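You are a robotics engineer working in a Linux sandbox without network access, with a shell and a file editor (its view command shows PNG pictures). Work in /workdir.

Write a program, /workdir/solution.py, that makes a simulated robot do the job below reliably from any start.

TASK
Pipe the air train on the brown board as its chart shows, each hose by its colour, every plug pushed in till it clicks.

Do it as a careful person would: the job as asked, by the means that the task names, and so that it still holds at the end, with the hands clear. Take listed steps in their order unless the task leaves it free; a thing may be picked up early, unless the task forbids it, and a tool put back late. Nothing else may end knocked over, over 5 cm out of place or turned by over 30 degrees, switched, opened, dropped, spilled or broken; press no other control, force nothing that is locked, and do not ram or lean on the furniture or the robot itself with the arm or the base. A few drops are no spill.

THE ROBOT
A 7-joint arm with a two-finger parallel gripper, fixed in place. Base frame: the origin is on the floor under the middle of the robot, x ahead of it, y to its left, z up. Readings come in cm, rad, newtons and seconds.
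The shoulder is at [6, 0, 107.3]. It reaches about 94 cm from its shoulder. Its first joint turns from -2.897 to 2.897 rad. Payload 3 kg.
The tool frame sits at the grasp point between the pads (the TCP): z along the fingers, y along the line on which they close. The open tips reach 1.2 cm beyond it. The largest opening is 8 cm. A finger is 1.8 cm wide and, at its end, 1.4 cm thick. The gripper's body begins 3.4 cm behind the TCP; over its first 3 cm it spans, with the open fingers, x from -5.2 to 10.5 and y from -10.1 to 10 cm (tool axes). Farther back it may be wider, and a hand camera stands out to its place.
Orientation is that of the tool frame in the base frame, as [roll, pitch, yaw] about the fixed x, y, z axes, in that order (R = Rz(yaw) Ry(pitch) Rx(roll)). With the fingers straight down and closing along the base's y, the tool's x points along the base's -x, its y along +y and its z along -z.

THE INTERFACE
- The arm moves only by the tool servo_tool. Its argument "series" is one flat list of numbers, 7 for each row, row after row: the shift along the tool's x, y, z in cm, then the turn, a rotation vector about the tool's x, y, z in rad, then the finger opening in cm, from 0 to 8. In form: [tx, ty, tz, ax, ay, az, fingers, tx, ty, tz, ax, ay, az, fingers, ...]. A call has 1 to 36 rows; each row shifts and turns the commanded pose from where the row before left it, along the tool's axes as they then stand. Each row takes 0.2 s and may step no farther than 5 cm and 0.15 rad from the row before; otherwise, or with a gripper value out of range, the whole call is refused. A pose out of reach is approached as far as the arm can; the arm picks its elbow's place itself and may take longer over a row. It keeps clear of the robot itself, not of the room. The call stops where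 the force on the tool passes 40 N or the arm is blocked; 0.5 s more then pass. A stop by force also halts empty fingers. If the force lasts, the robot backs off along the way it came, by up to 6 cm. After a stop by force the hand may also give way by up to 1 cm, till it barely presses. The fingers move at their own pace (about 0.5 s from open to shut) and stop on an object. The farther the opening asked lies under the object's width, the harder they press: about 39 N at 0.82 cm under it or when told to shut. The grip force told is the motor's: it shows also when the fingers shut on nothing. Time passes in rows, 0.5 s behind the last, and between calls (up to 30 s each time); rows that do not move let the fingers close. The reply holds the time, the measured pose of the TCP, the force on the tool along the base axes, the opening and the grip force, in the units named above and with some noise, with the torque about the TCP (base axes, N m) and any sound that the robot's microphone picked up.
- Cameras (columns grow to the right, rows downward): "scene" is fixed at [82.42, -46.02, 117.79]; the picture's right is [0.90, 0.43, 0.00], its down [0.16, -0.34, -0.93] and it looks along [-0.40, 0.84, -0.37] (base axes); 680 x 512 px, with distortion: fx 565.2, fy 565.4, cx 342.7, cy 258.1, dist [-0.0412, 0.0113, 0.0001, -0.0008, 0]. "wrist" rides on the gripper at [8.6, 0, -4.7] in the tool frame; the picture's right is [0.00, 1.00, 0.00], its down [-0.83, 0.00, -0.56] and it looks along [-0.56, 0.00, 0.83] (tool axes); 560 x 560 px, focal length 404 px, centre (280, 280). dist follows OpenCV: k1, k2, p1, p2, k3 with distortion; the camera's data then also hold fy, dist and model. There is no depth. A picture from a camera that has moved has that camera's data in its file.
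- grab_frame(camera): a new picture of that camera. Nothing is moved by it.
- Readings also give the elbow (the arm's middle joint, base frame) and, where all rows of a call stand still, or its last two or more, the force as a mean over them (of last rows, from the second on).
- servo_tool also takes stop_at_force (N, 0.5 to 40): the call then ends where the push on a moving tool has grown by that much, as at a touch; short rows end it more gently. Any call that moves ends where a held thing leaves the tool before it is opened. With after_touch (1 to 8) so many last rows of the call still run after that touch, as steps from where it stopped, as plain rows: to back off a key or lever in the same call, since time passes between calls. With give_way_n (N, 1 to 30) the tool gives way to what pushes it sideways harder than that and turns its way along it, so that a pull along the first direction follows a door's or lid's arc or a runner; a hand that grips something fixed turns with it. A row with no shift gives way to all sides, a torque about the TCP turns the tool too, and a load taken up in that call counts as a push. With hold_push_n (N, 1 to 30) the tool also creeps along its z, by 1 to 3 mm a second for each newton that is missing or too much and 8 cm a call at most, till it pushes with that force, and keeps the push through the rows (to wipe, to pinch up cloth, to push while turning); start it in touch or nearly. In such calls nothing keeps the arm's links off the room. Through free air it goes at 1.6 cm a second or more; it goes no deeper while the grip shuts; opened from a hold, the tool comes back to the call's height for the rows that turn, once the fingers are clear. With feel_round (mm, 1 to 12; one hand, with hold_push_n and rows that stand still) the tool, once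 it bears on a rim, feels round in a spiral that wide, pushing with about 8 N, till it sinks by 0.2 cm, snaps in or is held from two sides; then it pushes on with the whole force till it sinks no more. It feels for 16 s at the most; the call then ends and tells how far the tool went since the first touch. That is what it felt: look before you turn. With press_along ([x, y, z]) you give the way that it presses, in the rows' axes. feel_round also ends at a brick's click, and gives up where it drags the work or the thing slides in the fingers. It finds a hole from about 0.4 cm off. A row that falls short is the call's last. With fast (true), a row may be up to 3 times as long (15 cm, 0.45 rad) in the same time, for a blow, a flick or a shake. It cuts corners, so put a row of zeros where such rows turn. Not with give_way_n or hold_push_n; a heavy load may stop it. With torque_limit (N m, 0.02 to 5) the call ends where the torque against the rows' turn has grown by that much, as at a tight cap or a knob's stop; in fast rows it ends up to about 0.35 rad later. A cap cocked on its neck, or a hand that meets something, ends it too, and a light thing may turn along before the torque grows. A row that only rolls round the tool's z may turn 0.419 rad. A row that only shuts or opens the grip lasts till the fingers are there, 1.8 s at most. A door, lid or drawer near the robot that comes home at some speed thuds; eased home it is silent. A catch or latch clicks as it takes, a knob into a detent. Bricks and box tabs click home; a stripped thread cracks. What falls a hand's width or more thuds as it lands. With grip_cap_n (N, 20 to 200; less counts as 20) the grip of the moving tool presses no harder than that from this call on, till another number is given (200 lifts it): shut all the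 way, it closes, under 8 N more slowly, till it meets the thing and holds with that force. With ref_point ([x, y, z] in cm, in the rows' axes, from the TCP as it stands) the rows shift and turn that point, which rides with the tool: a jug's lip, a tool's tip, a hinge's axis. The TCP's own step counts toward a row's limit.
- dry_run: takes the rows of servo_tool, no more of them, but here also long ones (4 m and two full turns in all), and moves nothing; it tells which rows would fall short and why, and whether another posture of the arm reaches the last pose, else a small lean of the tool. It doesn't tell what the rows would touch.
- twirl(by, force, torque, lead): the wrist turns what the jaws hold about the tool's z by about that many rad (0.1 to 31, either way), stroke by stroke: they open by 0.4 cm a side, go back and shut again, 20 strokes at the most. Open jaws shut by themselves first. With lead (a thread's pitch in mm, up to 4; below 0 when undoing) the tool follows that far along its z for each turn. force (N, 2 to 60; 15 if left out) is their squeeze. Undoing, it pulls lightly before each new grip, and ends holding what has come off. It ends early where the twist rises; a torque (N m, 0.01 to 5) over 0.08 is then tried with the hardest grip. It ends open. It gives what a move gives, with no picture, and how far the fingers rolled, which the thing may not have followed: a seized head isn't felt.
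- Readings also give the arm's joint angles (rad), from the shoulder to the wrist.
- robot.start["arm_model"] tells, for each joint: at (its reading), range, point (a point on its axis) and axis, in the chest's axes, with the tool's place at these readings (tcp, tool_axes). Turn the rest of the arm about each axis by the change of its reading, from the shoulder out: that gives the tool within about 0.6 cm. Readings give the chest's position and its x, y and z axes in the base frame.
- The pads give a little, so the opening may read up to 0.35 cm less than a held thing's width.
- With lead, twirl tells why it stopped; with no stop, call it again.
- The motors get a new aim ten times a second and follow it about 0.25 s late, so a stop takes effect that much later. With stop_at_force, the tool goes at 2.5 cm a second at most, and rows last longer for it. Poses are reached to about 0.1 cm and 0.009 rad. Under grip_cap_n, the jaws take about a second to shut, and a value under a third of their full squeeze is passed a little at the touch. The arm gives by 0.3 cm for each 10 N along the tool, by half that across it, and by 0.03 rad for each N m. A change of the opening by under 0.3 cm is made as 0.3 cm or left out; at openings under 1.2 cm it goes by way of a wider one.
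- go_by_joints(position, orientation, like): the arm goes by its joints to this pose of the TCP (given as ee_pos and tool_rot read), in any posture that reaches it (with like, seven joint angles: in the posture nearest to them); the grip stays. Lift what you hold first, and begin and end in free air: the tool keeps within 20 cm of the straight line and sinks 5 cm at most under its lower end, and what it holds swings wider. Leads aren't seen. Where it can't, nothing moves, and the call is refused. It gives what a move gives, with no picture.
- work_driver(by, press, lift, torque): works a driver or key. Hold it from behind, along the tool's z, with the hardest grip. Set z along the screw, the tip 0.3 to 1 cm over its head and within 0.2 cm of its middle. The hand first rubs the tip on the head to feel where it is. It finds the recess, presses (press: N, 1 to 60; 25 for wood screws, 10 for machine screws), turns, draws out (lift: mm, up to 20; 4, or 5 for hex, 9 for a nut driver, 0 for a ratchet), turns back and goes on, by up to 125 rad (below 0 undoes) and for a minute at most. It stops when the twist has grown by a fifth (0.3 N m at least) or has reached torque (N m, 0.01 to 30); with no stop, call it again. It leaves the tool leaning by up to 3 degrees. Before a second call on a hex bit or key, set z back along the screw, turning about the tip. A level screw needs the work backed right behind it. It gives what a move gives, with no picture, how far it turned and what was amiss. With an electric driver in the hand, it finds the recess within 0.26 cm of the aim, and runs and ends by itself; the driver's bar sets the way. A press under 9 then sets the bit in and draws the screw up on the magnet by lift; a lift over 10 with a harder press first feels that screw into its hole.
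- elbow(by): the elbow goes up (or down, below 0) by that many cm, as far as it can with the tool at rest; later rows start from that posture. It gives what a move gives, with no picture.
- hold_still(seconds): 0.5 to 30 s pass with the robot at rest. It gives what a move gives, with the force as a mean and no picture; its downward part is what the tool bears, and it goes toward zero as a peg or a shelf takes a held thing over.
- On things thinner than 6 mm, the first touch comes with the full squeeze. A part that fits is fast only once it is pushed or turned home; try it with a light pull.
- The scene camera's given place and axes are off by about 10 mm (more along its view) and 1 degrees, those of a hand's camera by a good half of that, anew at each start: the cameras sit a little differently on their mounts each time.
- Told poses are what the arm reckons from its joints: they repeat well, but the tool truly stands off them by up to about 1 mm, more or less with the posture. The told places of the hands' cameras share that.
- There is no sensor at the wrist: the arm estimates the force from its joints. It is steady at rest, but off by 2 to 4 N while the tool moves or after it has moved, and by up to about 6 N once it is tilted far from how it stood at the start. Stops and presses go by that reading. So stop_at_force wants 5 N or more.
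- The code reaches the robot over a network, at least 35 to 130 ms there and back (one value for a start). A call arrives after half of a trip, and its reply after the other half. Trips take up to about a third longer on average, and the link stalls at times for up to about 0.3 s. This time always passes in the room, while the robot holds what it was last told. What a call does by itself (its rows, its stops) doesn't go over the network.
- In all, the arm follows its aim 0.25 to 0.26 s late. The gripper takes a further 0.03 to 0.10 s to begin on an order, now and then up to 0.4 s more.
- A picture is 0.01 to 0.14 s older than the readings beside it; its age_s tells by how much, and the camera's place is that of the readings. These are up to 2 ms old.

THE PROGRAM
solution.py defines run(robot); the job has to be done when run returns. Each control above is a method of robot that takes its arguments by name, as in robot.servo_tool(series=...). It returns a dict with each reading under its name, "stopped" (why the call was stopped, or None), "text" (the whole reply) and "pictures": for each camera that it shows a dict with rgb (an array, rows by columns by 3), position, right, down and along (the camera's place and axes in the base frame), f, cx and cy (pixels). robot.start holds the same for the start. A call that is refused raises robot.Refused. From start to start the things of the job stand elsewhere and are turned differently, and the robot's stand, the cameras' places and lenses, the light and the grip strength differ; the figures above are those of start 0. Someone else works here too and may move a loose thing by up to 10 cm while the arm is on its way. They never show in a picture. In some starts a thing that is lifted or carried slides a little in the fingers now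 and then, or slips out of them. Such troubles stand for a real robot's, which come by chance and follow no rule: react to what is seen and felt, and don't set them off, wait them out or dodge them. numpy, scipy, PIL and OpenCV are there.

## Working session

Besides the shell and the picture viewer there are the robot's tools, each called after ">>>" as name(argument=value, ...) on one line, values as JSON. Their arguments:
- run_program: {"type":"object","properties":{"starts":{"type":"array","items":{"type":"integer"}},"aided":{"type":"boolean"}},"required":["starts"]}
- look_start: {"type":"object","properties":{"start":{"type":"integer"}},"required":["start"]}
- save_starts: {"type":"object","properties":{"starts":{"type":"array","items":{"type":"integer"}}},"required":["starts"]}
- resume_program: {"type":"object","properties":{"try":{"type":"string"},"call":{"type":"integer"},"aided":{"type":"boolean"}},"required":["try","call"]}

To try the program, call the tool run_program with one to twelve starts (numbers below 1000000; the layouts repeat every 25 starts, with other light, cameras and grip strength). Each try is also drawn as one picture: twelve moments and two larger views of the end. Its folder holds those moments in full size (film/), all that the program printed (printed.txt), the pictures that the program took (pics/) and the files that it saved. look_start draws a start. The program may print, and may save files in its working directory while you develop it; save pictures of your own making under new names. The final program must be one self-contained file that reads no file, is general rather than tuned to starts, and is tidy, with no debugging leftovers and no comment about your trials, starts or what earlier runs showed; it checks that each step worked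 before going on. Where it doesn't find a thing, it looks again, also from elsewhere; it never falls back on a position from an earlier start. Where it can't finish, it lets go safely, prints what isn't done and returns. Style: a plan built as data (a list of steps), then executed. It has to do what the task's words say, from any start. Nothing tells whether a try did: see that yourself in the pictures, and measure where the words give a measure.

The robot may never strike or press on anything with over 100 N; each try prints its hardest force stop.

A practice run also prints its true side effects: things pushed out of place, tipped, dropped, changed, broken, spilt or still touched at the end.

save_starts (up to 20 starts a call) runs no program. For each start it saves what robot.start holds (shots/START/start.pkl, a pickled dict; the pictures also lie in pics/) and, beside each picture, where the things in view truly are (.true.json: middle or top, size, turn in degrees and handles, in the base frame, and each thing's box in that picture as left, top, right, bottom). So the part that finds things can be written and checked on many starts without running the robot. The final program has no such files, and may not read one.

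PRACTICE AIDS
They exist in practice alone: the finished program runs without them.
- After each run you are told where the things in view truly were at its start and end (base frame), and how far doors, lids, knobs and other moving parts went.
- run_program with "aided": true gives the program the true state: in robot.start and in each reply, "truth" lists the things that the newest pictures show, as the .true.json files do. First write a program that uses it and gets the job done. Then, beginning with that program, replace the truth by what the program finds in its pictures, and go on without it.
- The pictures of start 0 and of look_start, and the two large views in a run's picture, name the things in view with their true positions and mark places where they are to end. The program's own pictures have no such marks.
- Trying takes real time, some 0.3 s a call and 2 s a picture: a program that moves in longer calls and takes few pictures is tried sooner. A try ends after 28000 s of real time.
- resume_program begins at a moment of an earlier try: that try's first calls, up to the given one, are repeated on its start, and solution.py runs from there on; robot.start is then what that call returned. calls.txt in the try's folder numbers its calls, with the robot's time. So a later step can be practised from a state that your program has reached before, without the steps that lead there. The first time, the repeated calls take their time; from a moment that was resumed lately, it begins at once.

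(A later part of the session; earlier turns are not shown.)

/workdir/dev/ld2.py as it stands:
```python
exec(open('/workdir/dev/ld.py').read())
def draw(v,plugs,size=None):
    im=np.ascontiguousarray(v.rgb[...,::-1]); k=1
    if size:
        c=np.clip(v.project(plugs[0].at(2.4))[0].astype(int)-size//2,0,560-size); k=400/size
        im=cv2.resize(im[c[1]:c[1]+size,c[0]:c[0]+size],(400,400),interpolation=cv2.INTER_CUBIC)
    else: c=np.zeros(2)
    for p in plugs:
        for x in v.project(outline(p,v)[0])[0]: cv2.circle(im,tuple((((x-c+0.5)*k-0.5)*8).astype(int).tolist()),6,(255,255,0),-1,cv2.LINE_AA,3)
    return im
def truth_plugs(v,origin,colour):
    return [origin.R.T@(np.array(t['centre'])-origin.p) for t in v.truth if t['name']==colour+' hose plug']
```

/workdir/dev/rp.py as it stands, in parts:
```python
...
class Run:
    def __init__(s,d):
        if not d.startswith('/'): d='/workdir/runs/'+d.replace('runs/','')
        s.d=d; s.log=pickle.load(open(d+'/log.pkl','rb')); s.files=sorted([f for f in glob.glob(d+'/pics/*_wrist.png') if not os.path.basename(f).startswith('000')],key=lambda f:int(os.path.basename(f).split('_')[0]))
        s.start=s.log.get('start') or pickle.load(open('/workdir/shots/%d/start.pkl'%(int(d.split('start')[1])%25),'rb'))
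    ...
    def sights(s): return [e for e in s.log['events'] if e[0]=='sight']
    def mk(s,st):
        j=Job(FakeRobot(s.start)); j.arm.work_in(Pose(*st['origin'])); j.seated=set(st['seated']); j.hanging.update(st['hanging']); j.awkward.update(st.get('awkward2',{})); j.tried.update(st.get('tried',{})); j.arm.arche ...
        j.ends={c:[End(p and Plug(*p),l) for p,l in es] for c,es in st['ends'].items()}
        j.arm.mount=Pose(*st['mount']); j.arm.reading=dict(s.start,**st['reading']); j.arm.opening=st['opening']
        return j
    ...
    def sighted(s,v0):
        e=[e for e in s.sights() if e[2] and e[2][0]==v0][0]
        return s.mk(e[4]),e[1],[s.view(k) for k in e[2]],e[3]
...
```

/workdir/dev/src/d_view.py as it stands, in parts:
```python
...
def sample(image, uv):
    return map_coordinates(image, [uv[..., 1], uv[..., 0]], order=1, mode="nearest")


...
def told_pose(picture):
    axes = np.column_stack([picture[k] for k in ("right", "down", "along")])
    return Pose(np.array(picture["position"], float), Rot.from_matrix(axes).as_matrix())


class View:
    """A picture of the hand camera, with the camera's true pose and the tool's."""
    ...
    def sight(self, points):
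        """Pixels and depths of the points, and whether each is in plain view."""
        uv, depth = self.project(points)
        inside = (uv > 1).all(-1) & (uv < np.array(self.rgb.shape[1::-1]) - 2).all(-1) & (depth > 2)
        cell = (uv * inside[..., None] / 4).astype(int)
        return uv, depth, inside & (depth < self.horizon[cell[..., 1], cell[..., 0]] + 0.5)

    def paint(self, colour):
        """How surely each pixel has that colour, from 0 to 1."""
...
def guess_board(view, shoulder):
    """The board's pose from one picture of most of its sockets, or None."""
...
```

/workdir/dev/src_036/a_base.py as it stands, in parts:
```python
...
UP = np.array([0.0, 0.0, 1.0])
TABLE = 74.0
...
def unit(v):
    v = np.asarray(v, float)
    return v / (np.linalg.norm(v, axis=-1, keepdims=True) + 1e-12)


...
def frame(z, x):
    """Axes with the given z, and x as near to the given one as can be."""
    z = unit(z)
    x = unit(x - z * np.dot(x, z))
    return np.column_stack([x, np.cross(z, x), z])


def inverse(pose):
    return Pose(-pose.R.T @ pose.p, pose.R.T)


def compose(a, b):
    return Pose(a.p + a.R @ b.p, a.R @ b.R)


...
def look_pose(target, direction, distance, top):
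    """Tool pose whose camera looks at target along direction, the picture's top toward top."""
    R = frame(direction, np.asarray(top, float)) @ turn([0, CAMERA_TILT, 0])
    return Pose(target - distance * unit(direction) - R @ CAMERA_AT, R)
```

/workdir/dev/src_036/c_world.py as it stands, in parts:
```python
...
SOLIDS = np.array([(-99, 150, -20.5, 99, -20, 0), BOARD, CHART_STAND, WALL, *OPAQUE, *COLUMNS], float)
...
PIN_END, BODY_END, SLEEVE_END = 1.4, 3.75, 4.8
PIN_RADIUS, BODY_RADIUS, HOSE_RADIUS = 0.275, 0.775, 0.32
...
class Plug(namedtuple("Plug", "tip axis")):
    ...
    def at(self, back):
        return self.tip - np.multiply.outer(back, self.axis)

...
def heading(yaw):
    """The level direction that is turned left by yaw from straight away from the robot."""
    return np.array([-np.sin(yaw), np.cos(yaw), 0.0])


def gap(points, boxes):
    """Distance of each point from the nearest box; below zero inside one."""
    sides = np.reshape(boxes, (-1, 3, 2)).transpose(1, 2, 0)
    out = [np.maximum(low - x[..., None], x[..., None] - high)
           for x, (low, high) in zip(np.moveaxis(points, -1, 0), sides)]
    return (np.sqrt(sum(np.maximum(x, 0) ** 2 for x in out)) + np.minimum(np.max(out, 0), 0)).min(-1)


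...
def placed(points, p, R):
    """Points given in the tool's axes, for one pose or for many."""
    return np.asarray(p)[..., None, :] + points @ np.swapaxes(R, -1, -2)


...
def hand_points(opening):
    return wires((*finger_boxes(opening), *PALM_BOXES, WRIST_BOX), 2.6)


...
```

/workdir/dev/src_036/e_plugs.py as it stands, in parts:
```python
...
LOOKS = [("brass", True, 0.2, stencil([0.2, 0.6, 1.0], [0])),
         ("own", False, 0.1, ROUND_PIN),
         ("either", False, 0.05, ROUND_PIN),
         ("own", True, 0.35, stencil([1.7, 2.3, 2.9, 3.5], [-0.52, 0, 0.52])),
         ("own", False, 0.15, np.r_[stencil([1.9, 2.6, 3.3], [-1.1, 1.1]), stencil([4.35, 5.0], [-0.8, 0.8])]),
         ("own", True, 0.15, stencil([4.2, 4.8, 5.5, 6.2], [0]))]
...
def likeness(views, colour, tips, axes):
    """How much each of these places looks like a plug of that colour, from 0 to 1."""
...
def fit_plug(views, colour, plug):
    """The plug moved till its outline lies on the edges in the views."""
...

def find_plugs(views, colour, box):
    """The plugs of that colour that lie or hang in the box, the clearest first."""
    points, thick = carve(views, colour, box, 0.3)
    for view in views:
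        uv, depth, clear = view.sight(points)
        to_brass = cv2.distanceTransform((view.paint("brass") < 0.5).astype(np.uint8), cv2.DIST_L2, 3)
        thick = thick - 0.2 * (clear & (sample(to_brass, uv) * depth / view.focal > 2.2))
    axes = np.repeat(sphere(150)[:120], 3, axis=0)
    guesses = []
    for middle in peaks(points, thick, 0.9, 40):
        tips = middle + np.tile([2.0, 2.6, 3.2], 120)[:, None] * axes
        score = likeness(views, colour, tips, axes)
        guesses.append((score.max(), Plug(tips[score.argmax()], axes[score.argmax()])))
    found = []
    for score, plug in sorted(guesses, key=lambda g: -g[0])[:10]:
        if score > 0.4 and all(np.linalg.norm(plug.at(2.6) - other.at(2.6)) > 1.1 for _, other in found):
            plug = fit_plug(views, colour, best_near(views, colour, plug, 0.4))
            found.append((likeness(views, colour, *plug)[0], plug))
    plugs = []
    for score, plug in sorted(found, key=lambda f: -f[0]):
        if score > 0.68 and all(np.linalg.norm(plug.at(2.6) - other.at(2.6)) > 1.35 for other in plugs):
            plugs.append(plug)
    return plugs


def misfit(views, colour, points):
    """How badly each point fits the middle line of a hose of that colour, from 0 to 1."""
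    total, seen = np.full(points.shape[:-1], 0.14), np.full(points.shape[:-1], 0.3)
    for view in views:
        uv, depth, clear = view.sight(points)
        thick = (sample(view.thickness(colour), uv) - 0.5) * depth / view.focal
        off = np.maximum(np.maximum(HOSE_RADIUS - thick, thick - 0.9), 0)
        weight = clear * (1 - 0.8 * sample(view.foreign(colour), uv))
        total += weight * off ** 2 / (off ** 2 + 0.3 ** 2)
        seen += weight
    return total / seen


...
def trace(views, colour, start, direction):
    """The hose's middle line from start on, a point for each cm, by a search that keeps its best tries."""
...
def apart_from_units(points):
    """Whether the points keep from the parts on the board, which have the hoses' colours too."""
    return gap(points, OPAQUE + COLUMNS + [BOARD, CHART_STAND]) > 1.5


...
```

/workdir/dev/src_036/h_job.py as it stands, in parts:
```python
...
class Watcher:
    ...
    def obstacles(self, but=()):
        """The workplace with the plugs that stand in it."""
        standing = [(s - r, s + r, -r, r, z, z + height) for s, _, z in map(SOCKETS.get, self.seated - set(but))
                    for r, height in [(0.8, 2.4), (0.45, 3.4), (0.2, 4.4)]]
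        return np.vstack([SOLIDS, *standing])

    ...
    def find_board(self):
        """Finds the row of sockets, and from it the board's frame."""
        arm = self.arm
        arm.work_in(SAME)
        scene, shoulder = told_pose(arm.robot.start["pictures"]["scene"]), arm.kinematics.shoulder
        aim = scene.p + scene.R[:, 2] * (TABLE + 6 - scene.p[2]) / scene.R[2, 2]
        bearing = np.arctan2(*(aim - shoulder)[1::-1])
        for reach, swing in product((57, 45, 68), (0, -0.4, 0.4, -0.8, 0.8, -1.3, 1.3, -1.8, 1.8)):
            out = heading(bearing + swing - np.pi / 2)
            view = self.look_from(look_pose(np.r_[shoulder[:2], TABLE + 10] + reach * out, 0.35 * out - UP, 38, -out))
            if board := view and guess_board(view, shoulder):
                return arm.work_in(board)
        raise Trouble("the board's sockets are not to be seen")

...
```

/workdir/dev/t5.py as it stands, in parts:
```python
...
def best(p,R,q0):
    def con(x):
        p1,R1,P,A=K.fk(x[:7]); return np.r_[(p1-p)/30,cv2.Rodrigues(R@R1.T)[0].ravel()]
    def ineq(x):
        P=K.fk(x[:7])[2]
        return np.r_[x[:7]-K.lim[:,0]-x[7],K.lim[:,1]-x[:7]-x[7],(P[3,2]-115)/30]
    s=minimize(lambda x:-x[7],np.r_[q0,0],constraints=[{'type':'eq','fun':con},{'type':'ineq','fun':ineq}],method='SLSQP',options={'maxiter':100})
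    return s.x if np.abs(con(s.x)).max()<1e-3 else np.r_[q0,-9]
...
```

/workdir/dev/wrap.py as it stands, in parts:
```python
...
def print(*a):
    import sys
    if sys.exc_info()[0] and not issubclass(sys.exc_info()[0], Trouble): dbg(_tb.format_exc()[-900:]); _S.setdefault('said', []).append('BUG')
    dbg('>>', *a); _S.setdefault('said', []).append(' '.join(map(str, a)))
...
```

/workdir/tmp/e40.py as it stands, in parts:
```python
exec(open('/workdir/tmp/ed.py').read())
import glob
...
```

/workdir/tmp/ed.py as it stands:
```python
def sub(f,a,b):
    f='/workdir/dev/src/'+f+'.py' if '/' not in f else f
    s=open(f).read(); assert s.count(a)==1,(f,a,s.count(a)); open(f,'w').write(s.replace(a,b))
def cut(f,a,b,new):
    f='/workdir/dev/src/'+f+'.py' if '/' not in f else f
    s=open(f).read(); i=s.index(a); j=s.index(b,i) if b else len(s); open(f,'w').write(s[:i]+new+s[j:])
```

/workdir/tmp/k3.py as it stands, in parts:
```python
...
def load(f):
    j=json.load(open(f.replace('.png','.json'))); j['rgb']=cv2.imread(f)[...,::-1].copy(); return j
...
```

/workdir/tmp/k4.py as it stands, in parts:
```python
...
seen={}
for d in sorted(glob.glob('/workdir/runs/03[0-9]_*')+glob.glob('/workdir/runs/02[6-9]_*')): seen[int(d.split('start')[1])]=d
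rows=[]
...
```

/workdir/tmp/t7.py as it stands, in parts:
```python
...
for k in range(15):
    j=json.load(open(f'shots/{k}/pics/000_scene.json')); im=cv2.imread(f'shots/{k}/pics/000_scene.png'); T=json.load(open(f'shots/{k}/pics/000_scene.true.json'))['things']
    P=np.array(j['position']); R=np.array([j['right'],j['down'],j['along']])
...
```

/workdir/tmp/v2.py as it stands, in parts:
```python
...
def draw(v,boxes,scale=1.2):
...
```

```bash
cd /workdir && cat > tmp/k5.py <<'E'
exec(open('/workdir/dev/rp.py').read())
rng=np.random.default_rng(0)
R=Run('035_start46'); ims=[]
for v0 in (83,94):
  for blur,noise in [(0,0),(0.5,2),(0.8,3)]:
    j,c,vs,box=R.sighted(v0)
    for v in vs:
        x=v.rgb.astype(np.float32)
        if blur: x=cv2.GaussianBlur(x,(0,0),blur)
        v.rgb=np.clip(x+rng.normal(0,noise,x.shape),0,255).astype(np.uint8)
    ps=find_plugs(vs,c,box)
    if not blur: ref=ps[0]; ims+=[draw(v,[ref],160) for v in vs]
    print(v0,blur,[(p.at(2.4),p.axis,likeness(vs,c,*p)) for p in ps],'ref like',likeness(vs,c,*ref),'fit',likeness(vs,c,*fit_plug(vs,c,ref)), len(trace(vs,c,ref.at(SLEEVE_END),-ref.axis)))
    for kind, present, weight, spots in LOOKS:
        o=[]
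        for view in vs:
            sideways = unit(np.cross(ref.axis, ref.tip - view.camera.p))
            uv, _, clear = view.sight(ref.tip - spots[:, :1] * ref.axis + spots[:, 1:] * sideways)
            wanted = {"brass": ["brass"], "own": [c], "either": ["brass", c]}[kind]
            o.append(np.max([sample(view.paint(k), uv) for k in wanted], axis=0).mean())
        print('    ',kind,present,np.array(o))
cv2.imwrite('/workdir/tmp/m.png',np.vstack([np.hstack(ims[:3]),np.hstack(ims[3:6])]))
print(np.load('/workdir/tmp/cams.npy')[np.load('/workdir/tmp/cams.npy')[:,0]==46])
E
python tmp/k5.py
```

```text
83 0 [(array([12.43,  0.59, 11.7 ]), array([ 0.11,  0.82, -0.56]), array([0.77])), (array([ 8.93, -5.2 ,  3.52]), array([ 0.09,  0.34, -0.94]), array([0.68]))] ref like [0.77] fit [0.5] 2
     brass True [0. 0. 0.]
     own False [0.7  0.04 0.  ]
     either False [0.7  0.04 0.  ]
     own True [1.  0.9 0.9]
     own False [0.   0.38 0.24]
     own True [1.  0.5 0.5]
83 0.5 [(array([12.45,  0.65, 11.65]), array([ 0.11,  0.8 , -0.59]), array([0.77])), (array([ 8.93, -5.21,  3.55]), array([ 0.1 ,  0.31, -0.94]), array([0.72]))] ref like [0.77] fit [0.56] 2
     brass True [0. 0. 0.]
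     own False [0.62 0.04 0.  ]
     either False [0.62 0.04 0.  ]
     own True [1.  0.9 0.9]
     own False [0.   0.37 0.25]
     own True [1.  0.5 0.5]
83 0.8 [] ref like [0.77] fit [0.77] 2
     brass True [0. 0. 0.]
     own False [0.58 0.04 0.  ]
     either False [0.58 0.04 0.  ]
     own True [1.   0.89 0.9 ]
     own False [0.   0.36 0.24]
     own True [1.  0.5 0.5]
94 0 [(array([16.83, -9.89,  2.26]), array([ 0.32,  0.25, -0.91]), array([0.68]))] ref like [0.68] fit [0.68] 38
     brass True [0.   0.   0.33]
     own False [0.07 0.   0.  ]
     either False [0.07 0.   0.  ]
     own True [0.99 0.93 1.  ]
     own False [0. 0. 0.]
     own True [1. 1. 1.]
94 0.5 [(array([16.83, -9.88,  2.24]), array([ 0.32,  0.26, -0.91]), array([0.68]))] ref like [0.68] fit [0.68] 38
     brass True [0.   0.   0.33]
     own False [0.06 0.01 0.  ]
     either False [0.06 0.01 0.  ]
     own True [0.98 0.93 1.  ]
     own False [0. 0. 0.]
     own True [1. 1. 1.]
94 0.8 [(array([16.83, -9.92,  2.32]), array([ 0.32,  0.25, -0.92]), array([0.68]))] ref like [0.68] fit [0.68] 38
     brass True [0.   0.   0.33]
     own False [0.05 0.   0.  ]
     either False [0.05 0.   0.  ]
     own True [0.99 0.89 1.  ]
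     own False [0. 0. 0.]
     own True [1. 1. 1.]
[[ 46.     0.     1.37 146.     0.97   1.03]]
```

View /workdir/tmp/m.png

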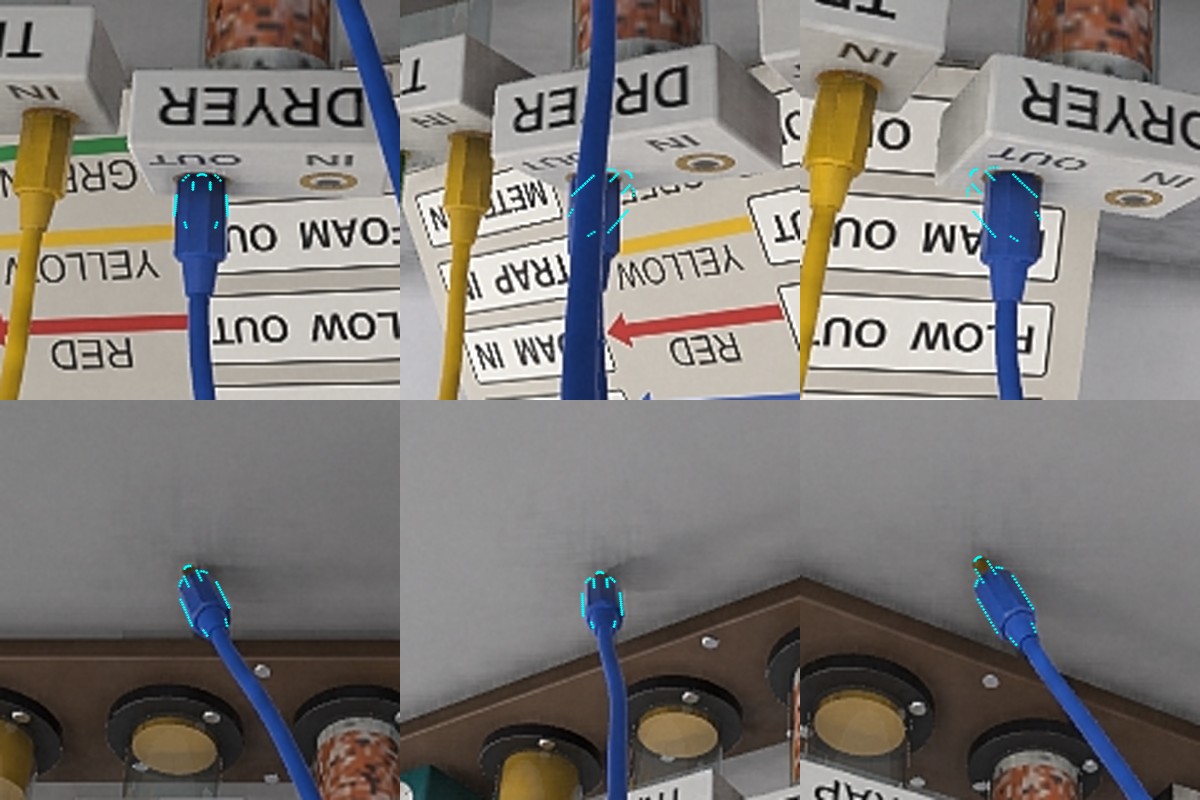

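```bash
cd /workdir && cat > tmp/k6.py <<'E'
exec(open('/workdir/dev/rp.py').read())
import sys
part=int(sys.argv[1]); rng=np.random.default_rng(0)
runs=[d for d in sorted(glob.glob('/workdir/runs/02[89]_*')+glob.glob('/workdir/runs/03[025]_*')) if os.path.exists(d+'/log.pkl')][part::2]
def likeness2(views, colour, tips, axes):
    tips, axes = np.atleast_2d(tips, axes)
    total = np.zeros(len(tips))
    for kind, present, weight, spots in LOOKS:
        agree, seen = np.full(len(tips), 0.05), np.full(len(tips), 0.1)
        for view in views:
            rays=unit(tips - view.camera.p)
            sideways = unit(np.cross(axes, rays))
            uv, _, clear = view.sight(tips[:, None] - spots[:, :1] * axes[:, None] + spots[:, 1:] * sideways[:, None])
            if kind=='brass':
                cos=(rays*axes).sum(1)[:,None]
                clear=clear&((PIN_END-spots[:,0])*np.sqrt(1-cos**2)>BODY_RADIUS*cos)
            wanted = {"brass": ["brass"], "own": [colour], "either": ["brass", colour]}[kind]
            shown = np.max([sample(view.paint(c), uv) for c in wanted], axis=0)
            agree += (clear * (shown if present else 1 - shown)).mean(1)
            seen += clear.mean(1)
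        total += weight * np.log(0.05 + 0.95 * agree / seen)
    return np.exp(total)
src=open('/workdir/dev/src/e_plugs.py').read(); a=src.index('def find_plugs'); b=src.index('def misfit')
exec(src[a:b].replace('score > 0.68','score > 0.5'))
out=[]
for d in runs:
    R=Run(d); seen=set()
    for e in R.sights():
        if not e[2] or (e[2][0],e[1]) in seen or len(e[2])>4 or e[3][5]<3: continue
        seen.add((e[2][0],e[1])); j=R.mk(e[4]); vs=[R.view(k) for k in e[2]]; c=e[1]
        tr=sum([truth_plugs(v,v.origin,c) for v in vs],[])
        for p in find_plugs(vs,c,e[3]):
            if gap(p.at(2.6), j.obstacles()) < 0.2 or p.axis[2] > 0.7 or (c=='black' and not apart_from_units(p.at(2.6))): continue
            n=len(trace(vs,c,p.at(SLEEVE_END),-p.axis))
            out.append((os.path.basename(d),e[2][0],c,likeness(vs,c,*p)[0],likeness2(vs,c,*p)[0],min([np.linalg.norm(p.at(2.4)-t) for t in tr],default=9),n,p.axis[2]))
    pickle.dump(out,open(f'/workdir/tmp/k6_{part}.pkl','wb'))
E
export OMP_NUM_THREADS=1 OPENBLAS_NUM_THREADS=1
(timeout 570 python tmp/k6.py 0 > tmp/o0.txt 2>&1 & timeout 570 python tmp/k6.py 1 > tmp/o1.txt 2>&1; wait); cat tmp/o0.txt tmp/o1.txt
cat > tmp/k7.py <<'E'
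import pickle,numpy as np
np.set_printoptions(precision=2,suppress=True,linewidth=200)
o=pickle.load(open('/workdir/tmp/k6_0.pkl','rb'))+pickle.load(open('/workdir/tmp/k6_1.pkl','rb'))
print(len(o),len({x[0] for x in o}))
o=[x for x in o if x[6]>8]
bins=[0.5,0.55,0.6,0.64,0.68,0.72,0.76,0.8,0.9,1]
print(bins)
for name,f in [('true lying',lambda x:x[5]<0.8 and x[7]>-0.5),('true hanging',lambda x:x[5]<0.8 and x[7]<=-0.5),('false',lambda x:x[5]>=0.8)]:
    for k in (3,4): print(name,k,np.histogram([x[k] for x in o if f(x)],bins)[0])
for x in o:
    if (x[5]<0.8 and x[3]<0.72) or (x[5]>=0.8 and max(x[3],x[4])>0.64): print(x[:3],np.array(x[3:]))
E
python tmp/k7.py
```

```text
930 35
[0.5, 0.55, 0.6, 0.64, 0.68, 0.72, 0.76, 0.8, 0.9, 1]
true lying 3 [  0   0   0   0   0   0   1  28 560]
true lying 4 [  0   0   0   0   0   0   1  19 569]
true hanging 3 [  0   0   1   0   4   5   6 102  66]
true hanging 4 [  0   0   0   0   1   0   7  21 155]
false 3 [ 8  9 15 17 24 31 16  7  0]
false 4 [ 6 12 21 21 20 25 14  7  0]
('028_start25', 31, 'yellow') [ 0.73  0.64 10.97 12.   -0.95]
('028_start25', 82, 'black') [ 0.71  0.71 19.32 38.   -0.2 ]
('028_start33', 38, 'yellow') [ 0.74  0.73  3.91 24.   -0.53]
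('028_start33', 63, 'blue') [ 0.69  0.69  1.82 38.    0.51]
('028_start33', 74, 'blue') [ 0.51  0.74  2.06 10.   -0.67]
('028_start33', 81, 'black') [ 0.66  0.66 21.73 18.   -0.2 ]
('028_start36', 36, 'yellow') [ 0.74  0.72 13.67 32.   -0.9 ]
('028_start36', 43, 'yellow') [ 0.76  0.75  4.09 18.   -0.95]
('028_start36', 43, 'yellow') [ 0.75  0.75  1.27 15.    0.07]
('028_start36', 48, 'yellow') [ 0.74  0.73  4.47 19.   -0.94]
('028_start36', 53, 'yellow') [ 0.75  0.73  4.42 20.   -0.89]
('028_start36', 58, 'yellow') [ 0.77  0.77  4.2  19.   -0.93]
('028_start36', 63, 'yellow') [ 0.71  0.69  4.35 20.   -0.86]
('028_start36', 68, 'yellow') [ 0.78  0.78  3.83 18.   -0.98]
('028_start36', 104, 'green') [ 0.72  0.77  0.29 16.   -0.97]
('028_start36', 104, 'green') [ 0.67  0.68  0.98 15.   -1.  ]
('028_start56', 42, 'yellow') [ 0.74  0.74  8.79 25.   -0.49]
('028_start56', 61, 'green') [ 0.66  0.59  2.46 18.   -0.83]
('028_start56', 90, 'blue') [ 0.64  0.68  0.1  28.   -1.  ]
('029_start50', 35, 'yellow') [ 0.8   0.77  8.48 36.   -0.82]
('029_start55', 35, 'yellow') [ 0.68  0.6  10.15 34.   -0.9 ]
('029_start60', 42, 'yellow') [ 0.76  0.68 13.46 38.   -0.83]
('029_start60', 45, 'yellow') [ 0.82  0.81 13.76 37.   -0.83]
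('029_start60', 48, 'yellow') [ 0.76  0.67 13.65 38.   -0.83]
('029_start60', 65, 'yellow') [ 0.81  0.81  3.21 25.    0.53]
('029_start60', 113, 'yellow') [ 0.71  0.71  1.32 38.   -0.1 ]
('029_start60', 116, 'yellow') [ 0.83  0.83  1.8  29.    0.01]
('029_start60', 125, 'yellow') [ 0.8   0.79  2.15 29.   -0.01]
('029_start60', 152, 'blue') [ 0.79  0.8   1.87 38.   -0.73]
('029_start60', 156, 'blue') [ 0.76  0.77  1.85 38.   -0.86]
('029_start60', 164, 'blue') [ 0.77  0.78  1.97 38.   -0.85]
('029_start60', 172, 'blue') [ 0.74  0.73  1.69 38.   -0.76]
('030_start102', 31, 'yellow') [ 0.72  0.63 16.47 36.   -0.92]
('030_start102', 77, 'black') [ 0.74  0.74 21.09 17.    0.36]
('030_start106', 31, 'yellow') [ 0.72  0.64  6.78 32.   -0.92]
('030_start106', 35, 'yellow') [ 0.79  0.79  1.21 11.   -0.5 ]
('030_start106', 35, 'yellow') [ 0.79  0.79  1.09 22.   -0.45]
('030_start106', 39, 'yellow') [ 0.74  0.65 12.9  14.   -0.8 ]
('030_start108', 81, 'black') [ 0.74  0.74 24.01 38.   -0.06]
('030_start111', 65, 'green') [ 0.65  0.65  2.17 38.    0.62]
('032_start21', 31, 'yellow') [ 0.7   0.62  8.18 33.   -0.93]
('032_start21', 38, 'yellow') [ 0.74  0.72  5.01 24.   -0.52]
('032_start21', 43, 'yellow') [ 0.67  0.68  3.35 17.   -0.71]
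('032_start21', 48, 'yellow') [ 0.87  0.87  1.76 15.   -0.97]
('032_start21', 51, 'yellow') [ 0.81  0.81  1.23 26.   -0.96]
('032_start21', 77, 'blue') [ 0.79  0.81  2.18 38.   -0.86]
('032_start21', 91, 'blue') [ 0.65  0.65  2.07 38.    0.58]
('032_start24', 53, 'yellow') [ 0.73  0.65  6.42 15.   -0.91]
('032_start24', 150, 'blue') [ 0.73  0.75  1.6  38.   -0.77]
('032_start24', 154, 'black') [ 0.65  0.65 20.74 38.    0.44]
('032_start24', 227, 'yellow') [ 0.78  0.78  6.29 10.    0.63]
('032_start24', 233, 'yellow') [ 0.66  0.59 17.33 19.   -0.96]
('032_start24', 270, 'blue') [ 0.7   0.79  3.35 27.   -0.81]
('035_start24', 31, 'yellow') [ 0.72  0.71  6.32 12.   -0.85]
('035_start47', 31, 'yellow') [ 0.71  0.69 17.27 35.   -0.82]
('028_start27', 31, 'yellow') [ 0.72  0.63 16.68 31.   -0.93]
('028_start27', 38, 'yellow') [ 0.77  0.76  3.77 25.   -0.49]
('028_start29', 73, 'green') [ 0.72  0.72  1.84 38.   -0.42]
('028_start29', 97, 'black') [ 0.69  0.69 20.67 24.    0.09]
('028_start35', 29, 'red') [ 0.69  0.65  2.72 18.   -0.68]
('028_start35', 40, 'yellow') [ 0.67  0.59  8.8  10.   -0.87]
('028_start35', 64, 'yellow') [ 0.74  0.73  8.89 25.   -0.64]
('028_start35', 123, 'red') [ 0.58  0.74  1.85 25.   -0.36]
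('028_start37', 87, 'green') [ 0.75  0.75  1.99 38.   -0.89]
('028_start37', 107, 'yellow') [ 0.74  0.74 10.66 38.    0.43]
('028_start37', 110, 'yellow') [ 0.81  0.77  3.19 38.   -0.92]
('028_start51', 31, 'yellow') [ 0.73  0.65 16.37 31.   -0.94]
('028_start51', 73, 'black') [ 0.64  0.64 22.1  25.   -0.21]
('029_start54', 35, 'yellow') [ 0.79  0.74  7.6  34.   -0.61]
('029_start54', 35, 'yellow') [ 0.69  0.61 13.38 32.   -0.95]
('029_start54', 46, 'yellow') [ 0.71  0.7   4.68 25.   -0.49]
('029_start54', 57, 'green') [ 0.64  0.65 11.98 18.   -0.5 ]
('029_start54', 57, 'green') [ 0.58  0.69 13.17 19.   -0.62]
('029_start54', 60, 'green') [ 0.67  0.67 22.11 38.   -0.98]
('029_start54', 63, 'green') [ 0.7   0.7  14.23 34.    0.56]
('029_start54', 63, 'green') [ 0.65  0.65 13.62 38.    0.33]
('029_start58', 43, 'yellow') [ 0.69  0.61 17.77 34.   -0.87]
('029_start62', 39, 'yellow') [ 0.71  0.62  6.59 12.   -0.88]
('030_start104', 31, 'yellow') [ 0.7   0.62 13.35 32.   -0.93]
('030_start107', 28, 'red') [ 0.71  0.77  0.12 13.   -0.99]
('030_start107', 32, 'red') [ 0.61  0.69  1.42 19.   -0.13]
('030_start107', 39, 'yellow') [ 0.71  0.62 16.25 35.   -0.9 ]
('030_start107', 46, 'yellow') [ 0.76  0.76  4.01 23.   -0.49]
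('030_start110', 29, 'red') [ 0.68  0.71  2.58 17.   -0.55]
('030_start110', 44, 'yellow') [ 0.74  0.66 15.41 32.   -0.8 ]
('030_start110', 51, 'yellow') [ 0.75  0.74  8.13 21.   -0.62]
('030_start110', 65, 'green') [ 0.73  0.7   1.74 17.   -0.94]
('030_start114', 31, 'yellow') [ 0.74  0.72 11.39 12.   -0.86]
('030_start114', 61, 'green') [ 0.67  0.67  2.04 38.    0.68]
('030_start114', 70, 'green') [ 0.75  0.73  0.81 15.   -0.96]
('030_start114', 91, 'blue') [ 0.74  0.74  1.22 14.   -0.42]
('030_start114', 98, 'black') [ 0.51  0.64 20.04 27.   -0.45]
('032_start22', 31, 'yellow') [ 0.7   0.69 17.39 33.   -0.95]
('032_start22', 38, 'yellow') [ 0.7   0.69  3.97 24.   -0.39]
('032_start22', 79, 'blue') [ 0.72  0.66  4.24 38.   -0.83]
('032_start22', 91, 'black') [ 0.66  0.66 20.5  38.    0.17]
('035_start22', 46, 'yellow') [ 0.78  0.78  3.86 29.   -0.47]
('035_start22', 60, 'green') [ 0.7  0.7  1.8 26.  -0.6]
('035_start22', 85, 'black') [ 0.71  0.71 20.61 38.    0.27]
('035_start46', 59, 'blue') [ 0.75  0.78  2.12 38.   -0.86]
('035_start46', 83, 'blue') [ 0.68  0.81  0.07 38.   -0.94]
('035_start46', 94, 'blue') [ 0.68  0.95  0.12 38.   -0.91]
('035_start46', 101, 'black') [ 0.75  0.75 22.05 22.    0.5 ]
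('035_start46', 101, 'black') [ 0.71  0.71 21.31 38.    0.36]
('035_start49', 31, 'yellow') [ 0.75  0.72  9.86 34.   -0.77]
```

```bash
cd /workdir && cp tmp/k6_0.pkl tmp/k6a_0.pkl && cp tmp/k6_1.pkl tmp/k6a_1.pkl && sed -e 's/^out=\[\]$/out=[]; likeness1=likeness; likeness=likeness2/' -e 's/c,likeness(vs,c,\*p)\[0\]/c,likeness1(vs,c,*p)[0]/' tmp/k6.py > tmp/k6b.py && export OMP_NUM_THREADS=1 OPENBLAS_NUM_THREADS=1
(timeout 570 python tmp/k6b.py 0 > tmp/o0.txt 2>&1 & timeout 570 python tmp/k6b.py 1 > tmp/o1.txt 2>&1; wait); cat tmp/o0.txt tmp/o1.txt
cat > tmp/k7.py <<'E'
import pickle,numpy as np
np.set_printoptions(precision=2,suppress=True,linewidth=200)
bins=[0.5,0.55,0.6,0.64,0.68,0.72,0.76,0.8,0.9,1]
print(bins); best={}
for tag,k in (('k6a',3),('k6',4)):
    o=pickle.load(open(f'/workdir/tmp/{tag}_0.pkl','rb'))+pickle.load(open(f'/workdir/tmp/{tag}_1.pkl','rb'))
    print(tag,len(o),len({x[0] for x in o}))
    o=[x for x in o if x[6]>8]
    for name,f in [('true lying',lambda x:x[5]<0.8 and x[7]>-0.5),('true hanging',lambda x:x[5]<0.8 and x[7]<=-0.5),('false',lambda x:x[5]>=0.8)]:
        print(name,np.histogram([x[k] for x in o if f(x)],bins)[0],np.percentile([x[5] for x in o if f(x)],[50,90,99]))
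    b={}
    for x in o:
        if x[k]>0.68: b.setdefault(x[:3],[]).append((x[k],x[5]))
    best[tag]={s:max(v) for s,v in b.items()}
for s in sorted(set(best['k6'])|set(best['k6a'])):
    a,b=best['k6a'].get(s,(0,99)),best['k6'].get(s,(0,99))
    if a[1]>0.6 or b[1]>0.6: print(s,np.array(a),np.array(b))
E
python tmp/k7.py
```

```text
[0.5, 0.55, 0.6, 0.64, 0.68, 0.72, 0.76, 0.8, 0.9, 1]
k6a 930 35
true lying [  0   0   0   0   0   0   1  28 560] [0.16 0.24 0.35]
true hanging [  0   0   1   0   4   5   6 102  66] [0.12 0.26 0.79]
false [ 8  9 15 17 24 31 16  7  0] [ 8.13 21.32 23.73]
k6 966 35
true lying [  0   0   0   0   0   0   0  21 567] [0.16 0.25 0.36]
true hanging [  0   1   0   0   2   2   5  17 156] [0.13 0.25 0.67]
false [ 8 22 13 32 25 32 22  8  0] [ 4.78 21.95 48.56]
('028_start35', 47, 'yellow') [ 0 99] [0.75 9.3 ]
('028_start36', 104, 'green') [0.72 0.29] [0.74 0.61]
('028_start36', 111, 'green') [ 0 99] [0.69 0.24]
('028_start56', 61, 'green') [ 0 99] [0.75 2.14]
('028_start56', 90, 'blue') [0.8  0.38] [0.7  0.62]
('029_start54', 60, 'green') [ 0 99] [ 0.69 23.39]
('029_start54', 63, 'green') [ 0.7  14.23] [ 0 99]
('029_start60', 42, 'yellow') [ 0.76 13.46] [ 0 99]
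('030_start106', 87, 'blue') [0.74 0.15] [ 0 99]
('030_start106', 91, 'blue') [0.87 0.8 ] [0.89 0.8 ]
('030_start106', 96, 'blue') [0.87 0.65] [0.94 0.65]
('030_start107', 28, 'red') [0.71 0.12] [0.73 1.54]
('030_start114', 65, 'green') [0.72 0.74] [0.83 0.74]
('030_start114', 70, 'green') [0.75 0.81] [ 0 99]
('032_start21', 43, 'yellow') [0.85 0.8 ] [0.71 3.53]
('032_start21', 48, 'yellow') [0.87 1.76] [0.87 1.76]
('032_start21', 51, 'yellow') [0.81 1.23] [0.82 1.27]
('032_start24', 233, 'yellow') [ 0 99] [0.74 5.26]
```

```bash
cd /workdir && cat > tmp/k8.py <<'E'
exec(open('/workdir/dev/rp.py').read())
import json
def load(f):
    j=json.load(open(f.replace('.png','.json'))); j['rgb']=cv2.imread(f)[...,::-1].copy(); return j
seen={}
for d in sorted(glob.glob('/workdir/runs/03[0-9]_*')+glob.glob('/workdir/runs/02[6-9]_*')): seen[int(d.split('start')[1])]=d
rows=[]
for n,d in sorted(seen.items()):
    fs=sorted([f for f in glob.glob(d+'/pics/*_wrist.png')],key=lambda f:int(os.path.basename(f).split('_')[0]))
    j=load(fs[1]); t=told_pose(j); shoulder=np.array([6,0,107.3]); board=guess_board(View(j,t,t,8),shoulder)
    if board is None: print(n,'none'); continue
    scene=told_pose(load(d+'/pics/000_scene.png'))
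    aim = scene.p + scene.R[:, 2] * (TABLE + 6 - scene.p[2]) / scene.R[2, 2]
    bearing = np.arctan2(*(aim - shoulder)[1::-1])
    mid=board.p+board.R@[18,0,0]; tb=np.arctan2(*(mid - shoulder)[1::-1])
    room=[]
    for reach,swing in product((57,66,48),(0,-0.3,0.3,-0.6,0.6)):
        out = heading(bearing + swing - np.pi / 2)
        pose=compose(inverse(board),look_pose(np.r_[shoulder[:2], TABLE + 10] + reach * out, 0.35 * out - UP, 38, -out))
        room.append(gap(placed(hand_points(8.0),*pose),SOLIDS).min())
    rows.append([n,bearing,tb-bearing,np.linalg.norm((mid-shoulder)[:2]),np.linalg.norm((aim-mid)[:2]),*room])
rows=np.array(rows); print(len(rows)); print(rows.min(0)); print(np.median(rows,0)); print(rows.max(0))
E
python tmp/k8.py
```

```text
67
[ 0.   -0.37 -0.26 50.33  0.99 11.8  12.39 11.81 13.74 10.36 10.72 10.72 10.72 10.73  3.93 17.51 18.19 17.51 19.73 16.78]
[39.    0.66  0.   56.72  8.3  15.48 17.23 15.93 21.52 16.98 10.96 12.01 11.17 17.96 12.02 21.43 23.32 22.1  27.03 22.08]
[224.     1.07   0.27  68.57  29.76  24.69  28.7   23.07  36.57  26.78  18.54  22.68  17.95  32.38  20.9   31.91  35.26  30.42  41.2   32.77]
```

```bash
cd /workdir && python - <<'E'
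exec(open('/workdir/tmp/ed.py').read())
sub('h_job',"product((57, 45, 68), (0, -0.4, 0.4, -0.8, 0.8, -1.3, 1.3, -1.8, 1.8))","product((57, 66, 48), (0, -0.25, 0.25, -0.5, 0.5))")
sub('h_job','"""Finds the row of sockets, and from it the board\'s frame."""','"""Finds the row of sockets round the place that the scene camera faces, and from it the board\'s frame."""')
E
dev/build.sh && cat dev/build.sh && cat dev/show.sh dev/moves.sh
```

```text
1990 solution.py
#!/bin/sh
cd /workdir; cat dev/src/[a-z]_*.py > solution.py; [ "$1" = final ] || cat dev/wrap.py >> solution.py; python3 -m py_compile solution.py && wc -l solution.py
#!/bin/sh
# compact dbg view: dev/show.sh RUN [from [to]]
grep -v "clicked into" /workdir/runs/$1/dbg.txt | sed -E 's/ +/ /g; s/\[ /[/g; s/ \]/]/g; s/, /,/g; s/stopped in row [0-9]+: //; s/the force on the tool changed by as much as was asked.*ro /touch /' | cut -c1-${W:-190} | sed -n "${2:-1},${3:-\$}p"
#!/bin/sh
cd /workdir; for d in runs/$1_*; do r=$(basename $d); echo $r; W=400 dev/show.sh $r | grep "MOVE\|located\|RESEAT\|>>\| ! \|stands" | grep -v "heard: pop'\] \[" | awk '/located/{ if(m){print "   ->", $0; m=0}; l=$0; next} /MOVE/{ print "  ",$0; m=1; next} /RESEAT/{print "   reseat",$3,$5; next} {print "  ",$0}' ; done | sed -E 's/\[[0-9]+ #[0-9]+ (v[0-9]+)\] /\1 /; s/v[0-9]+ located //; s/err \[[^]]*\]//; s/,38,\[[^]]*\]\)/)/g; s/\(\(/(/g; s/\)\)/)/g; s/ z \[[^]]*\]//; s/the force on the tool passed its limit at/F/; s/\(the readings are.*//' | cut -c1-${W:-150}
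```

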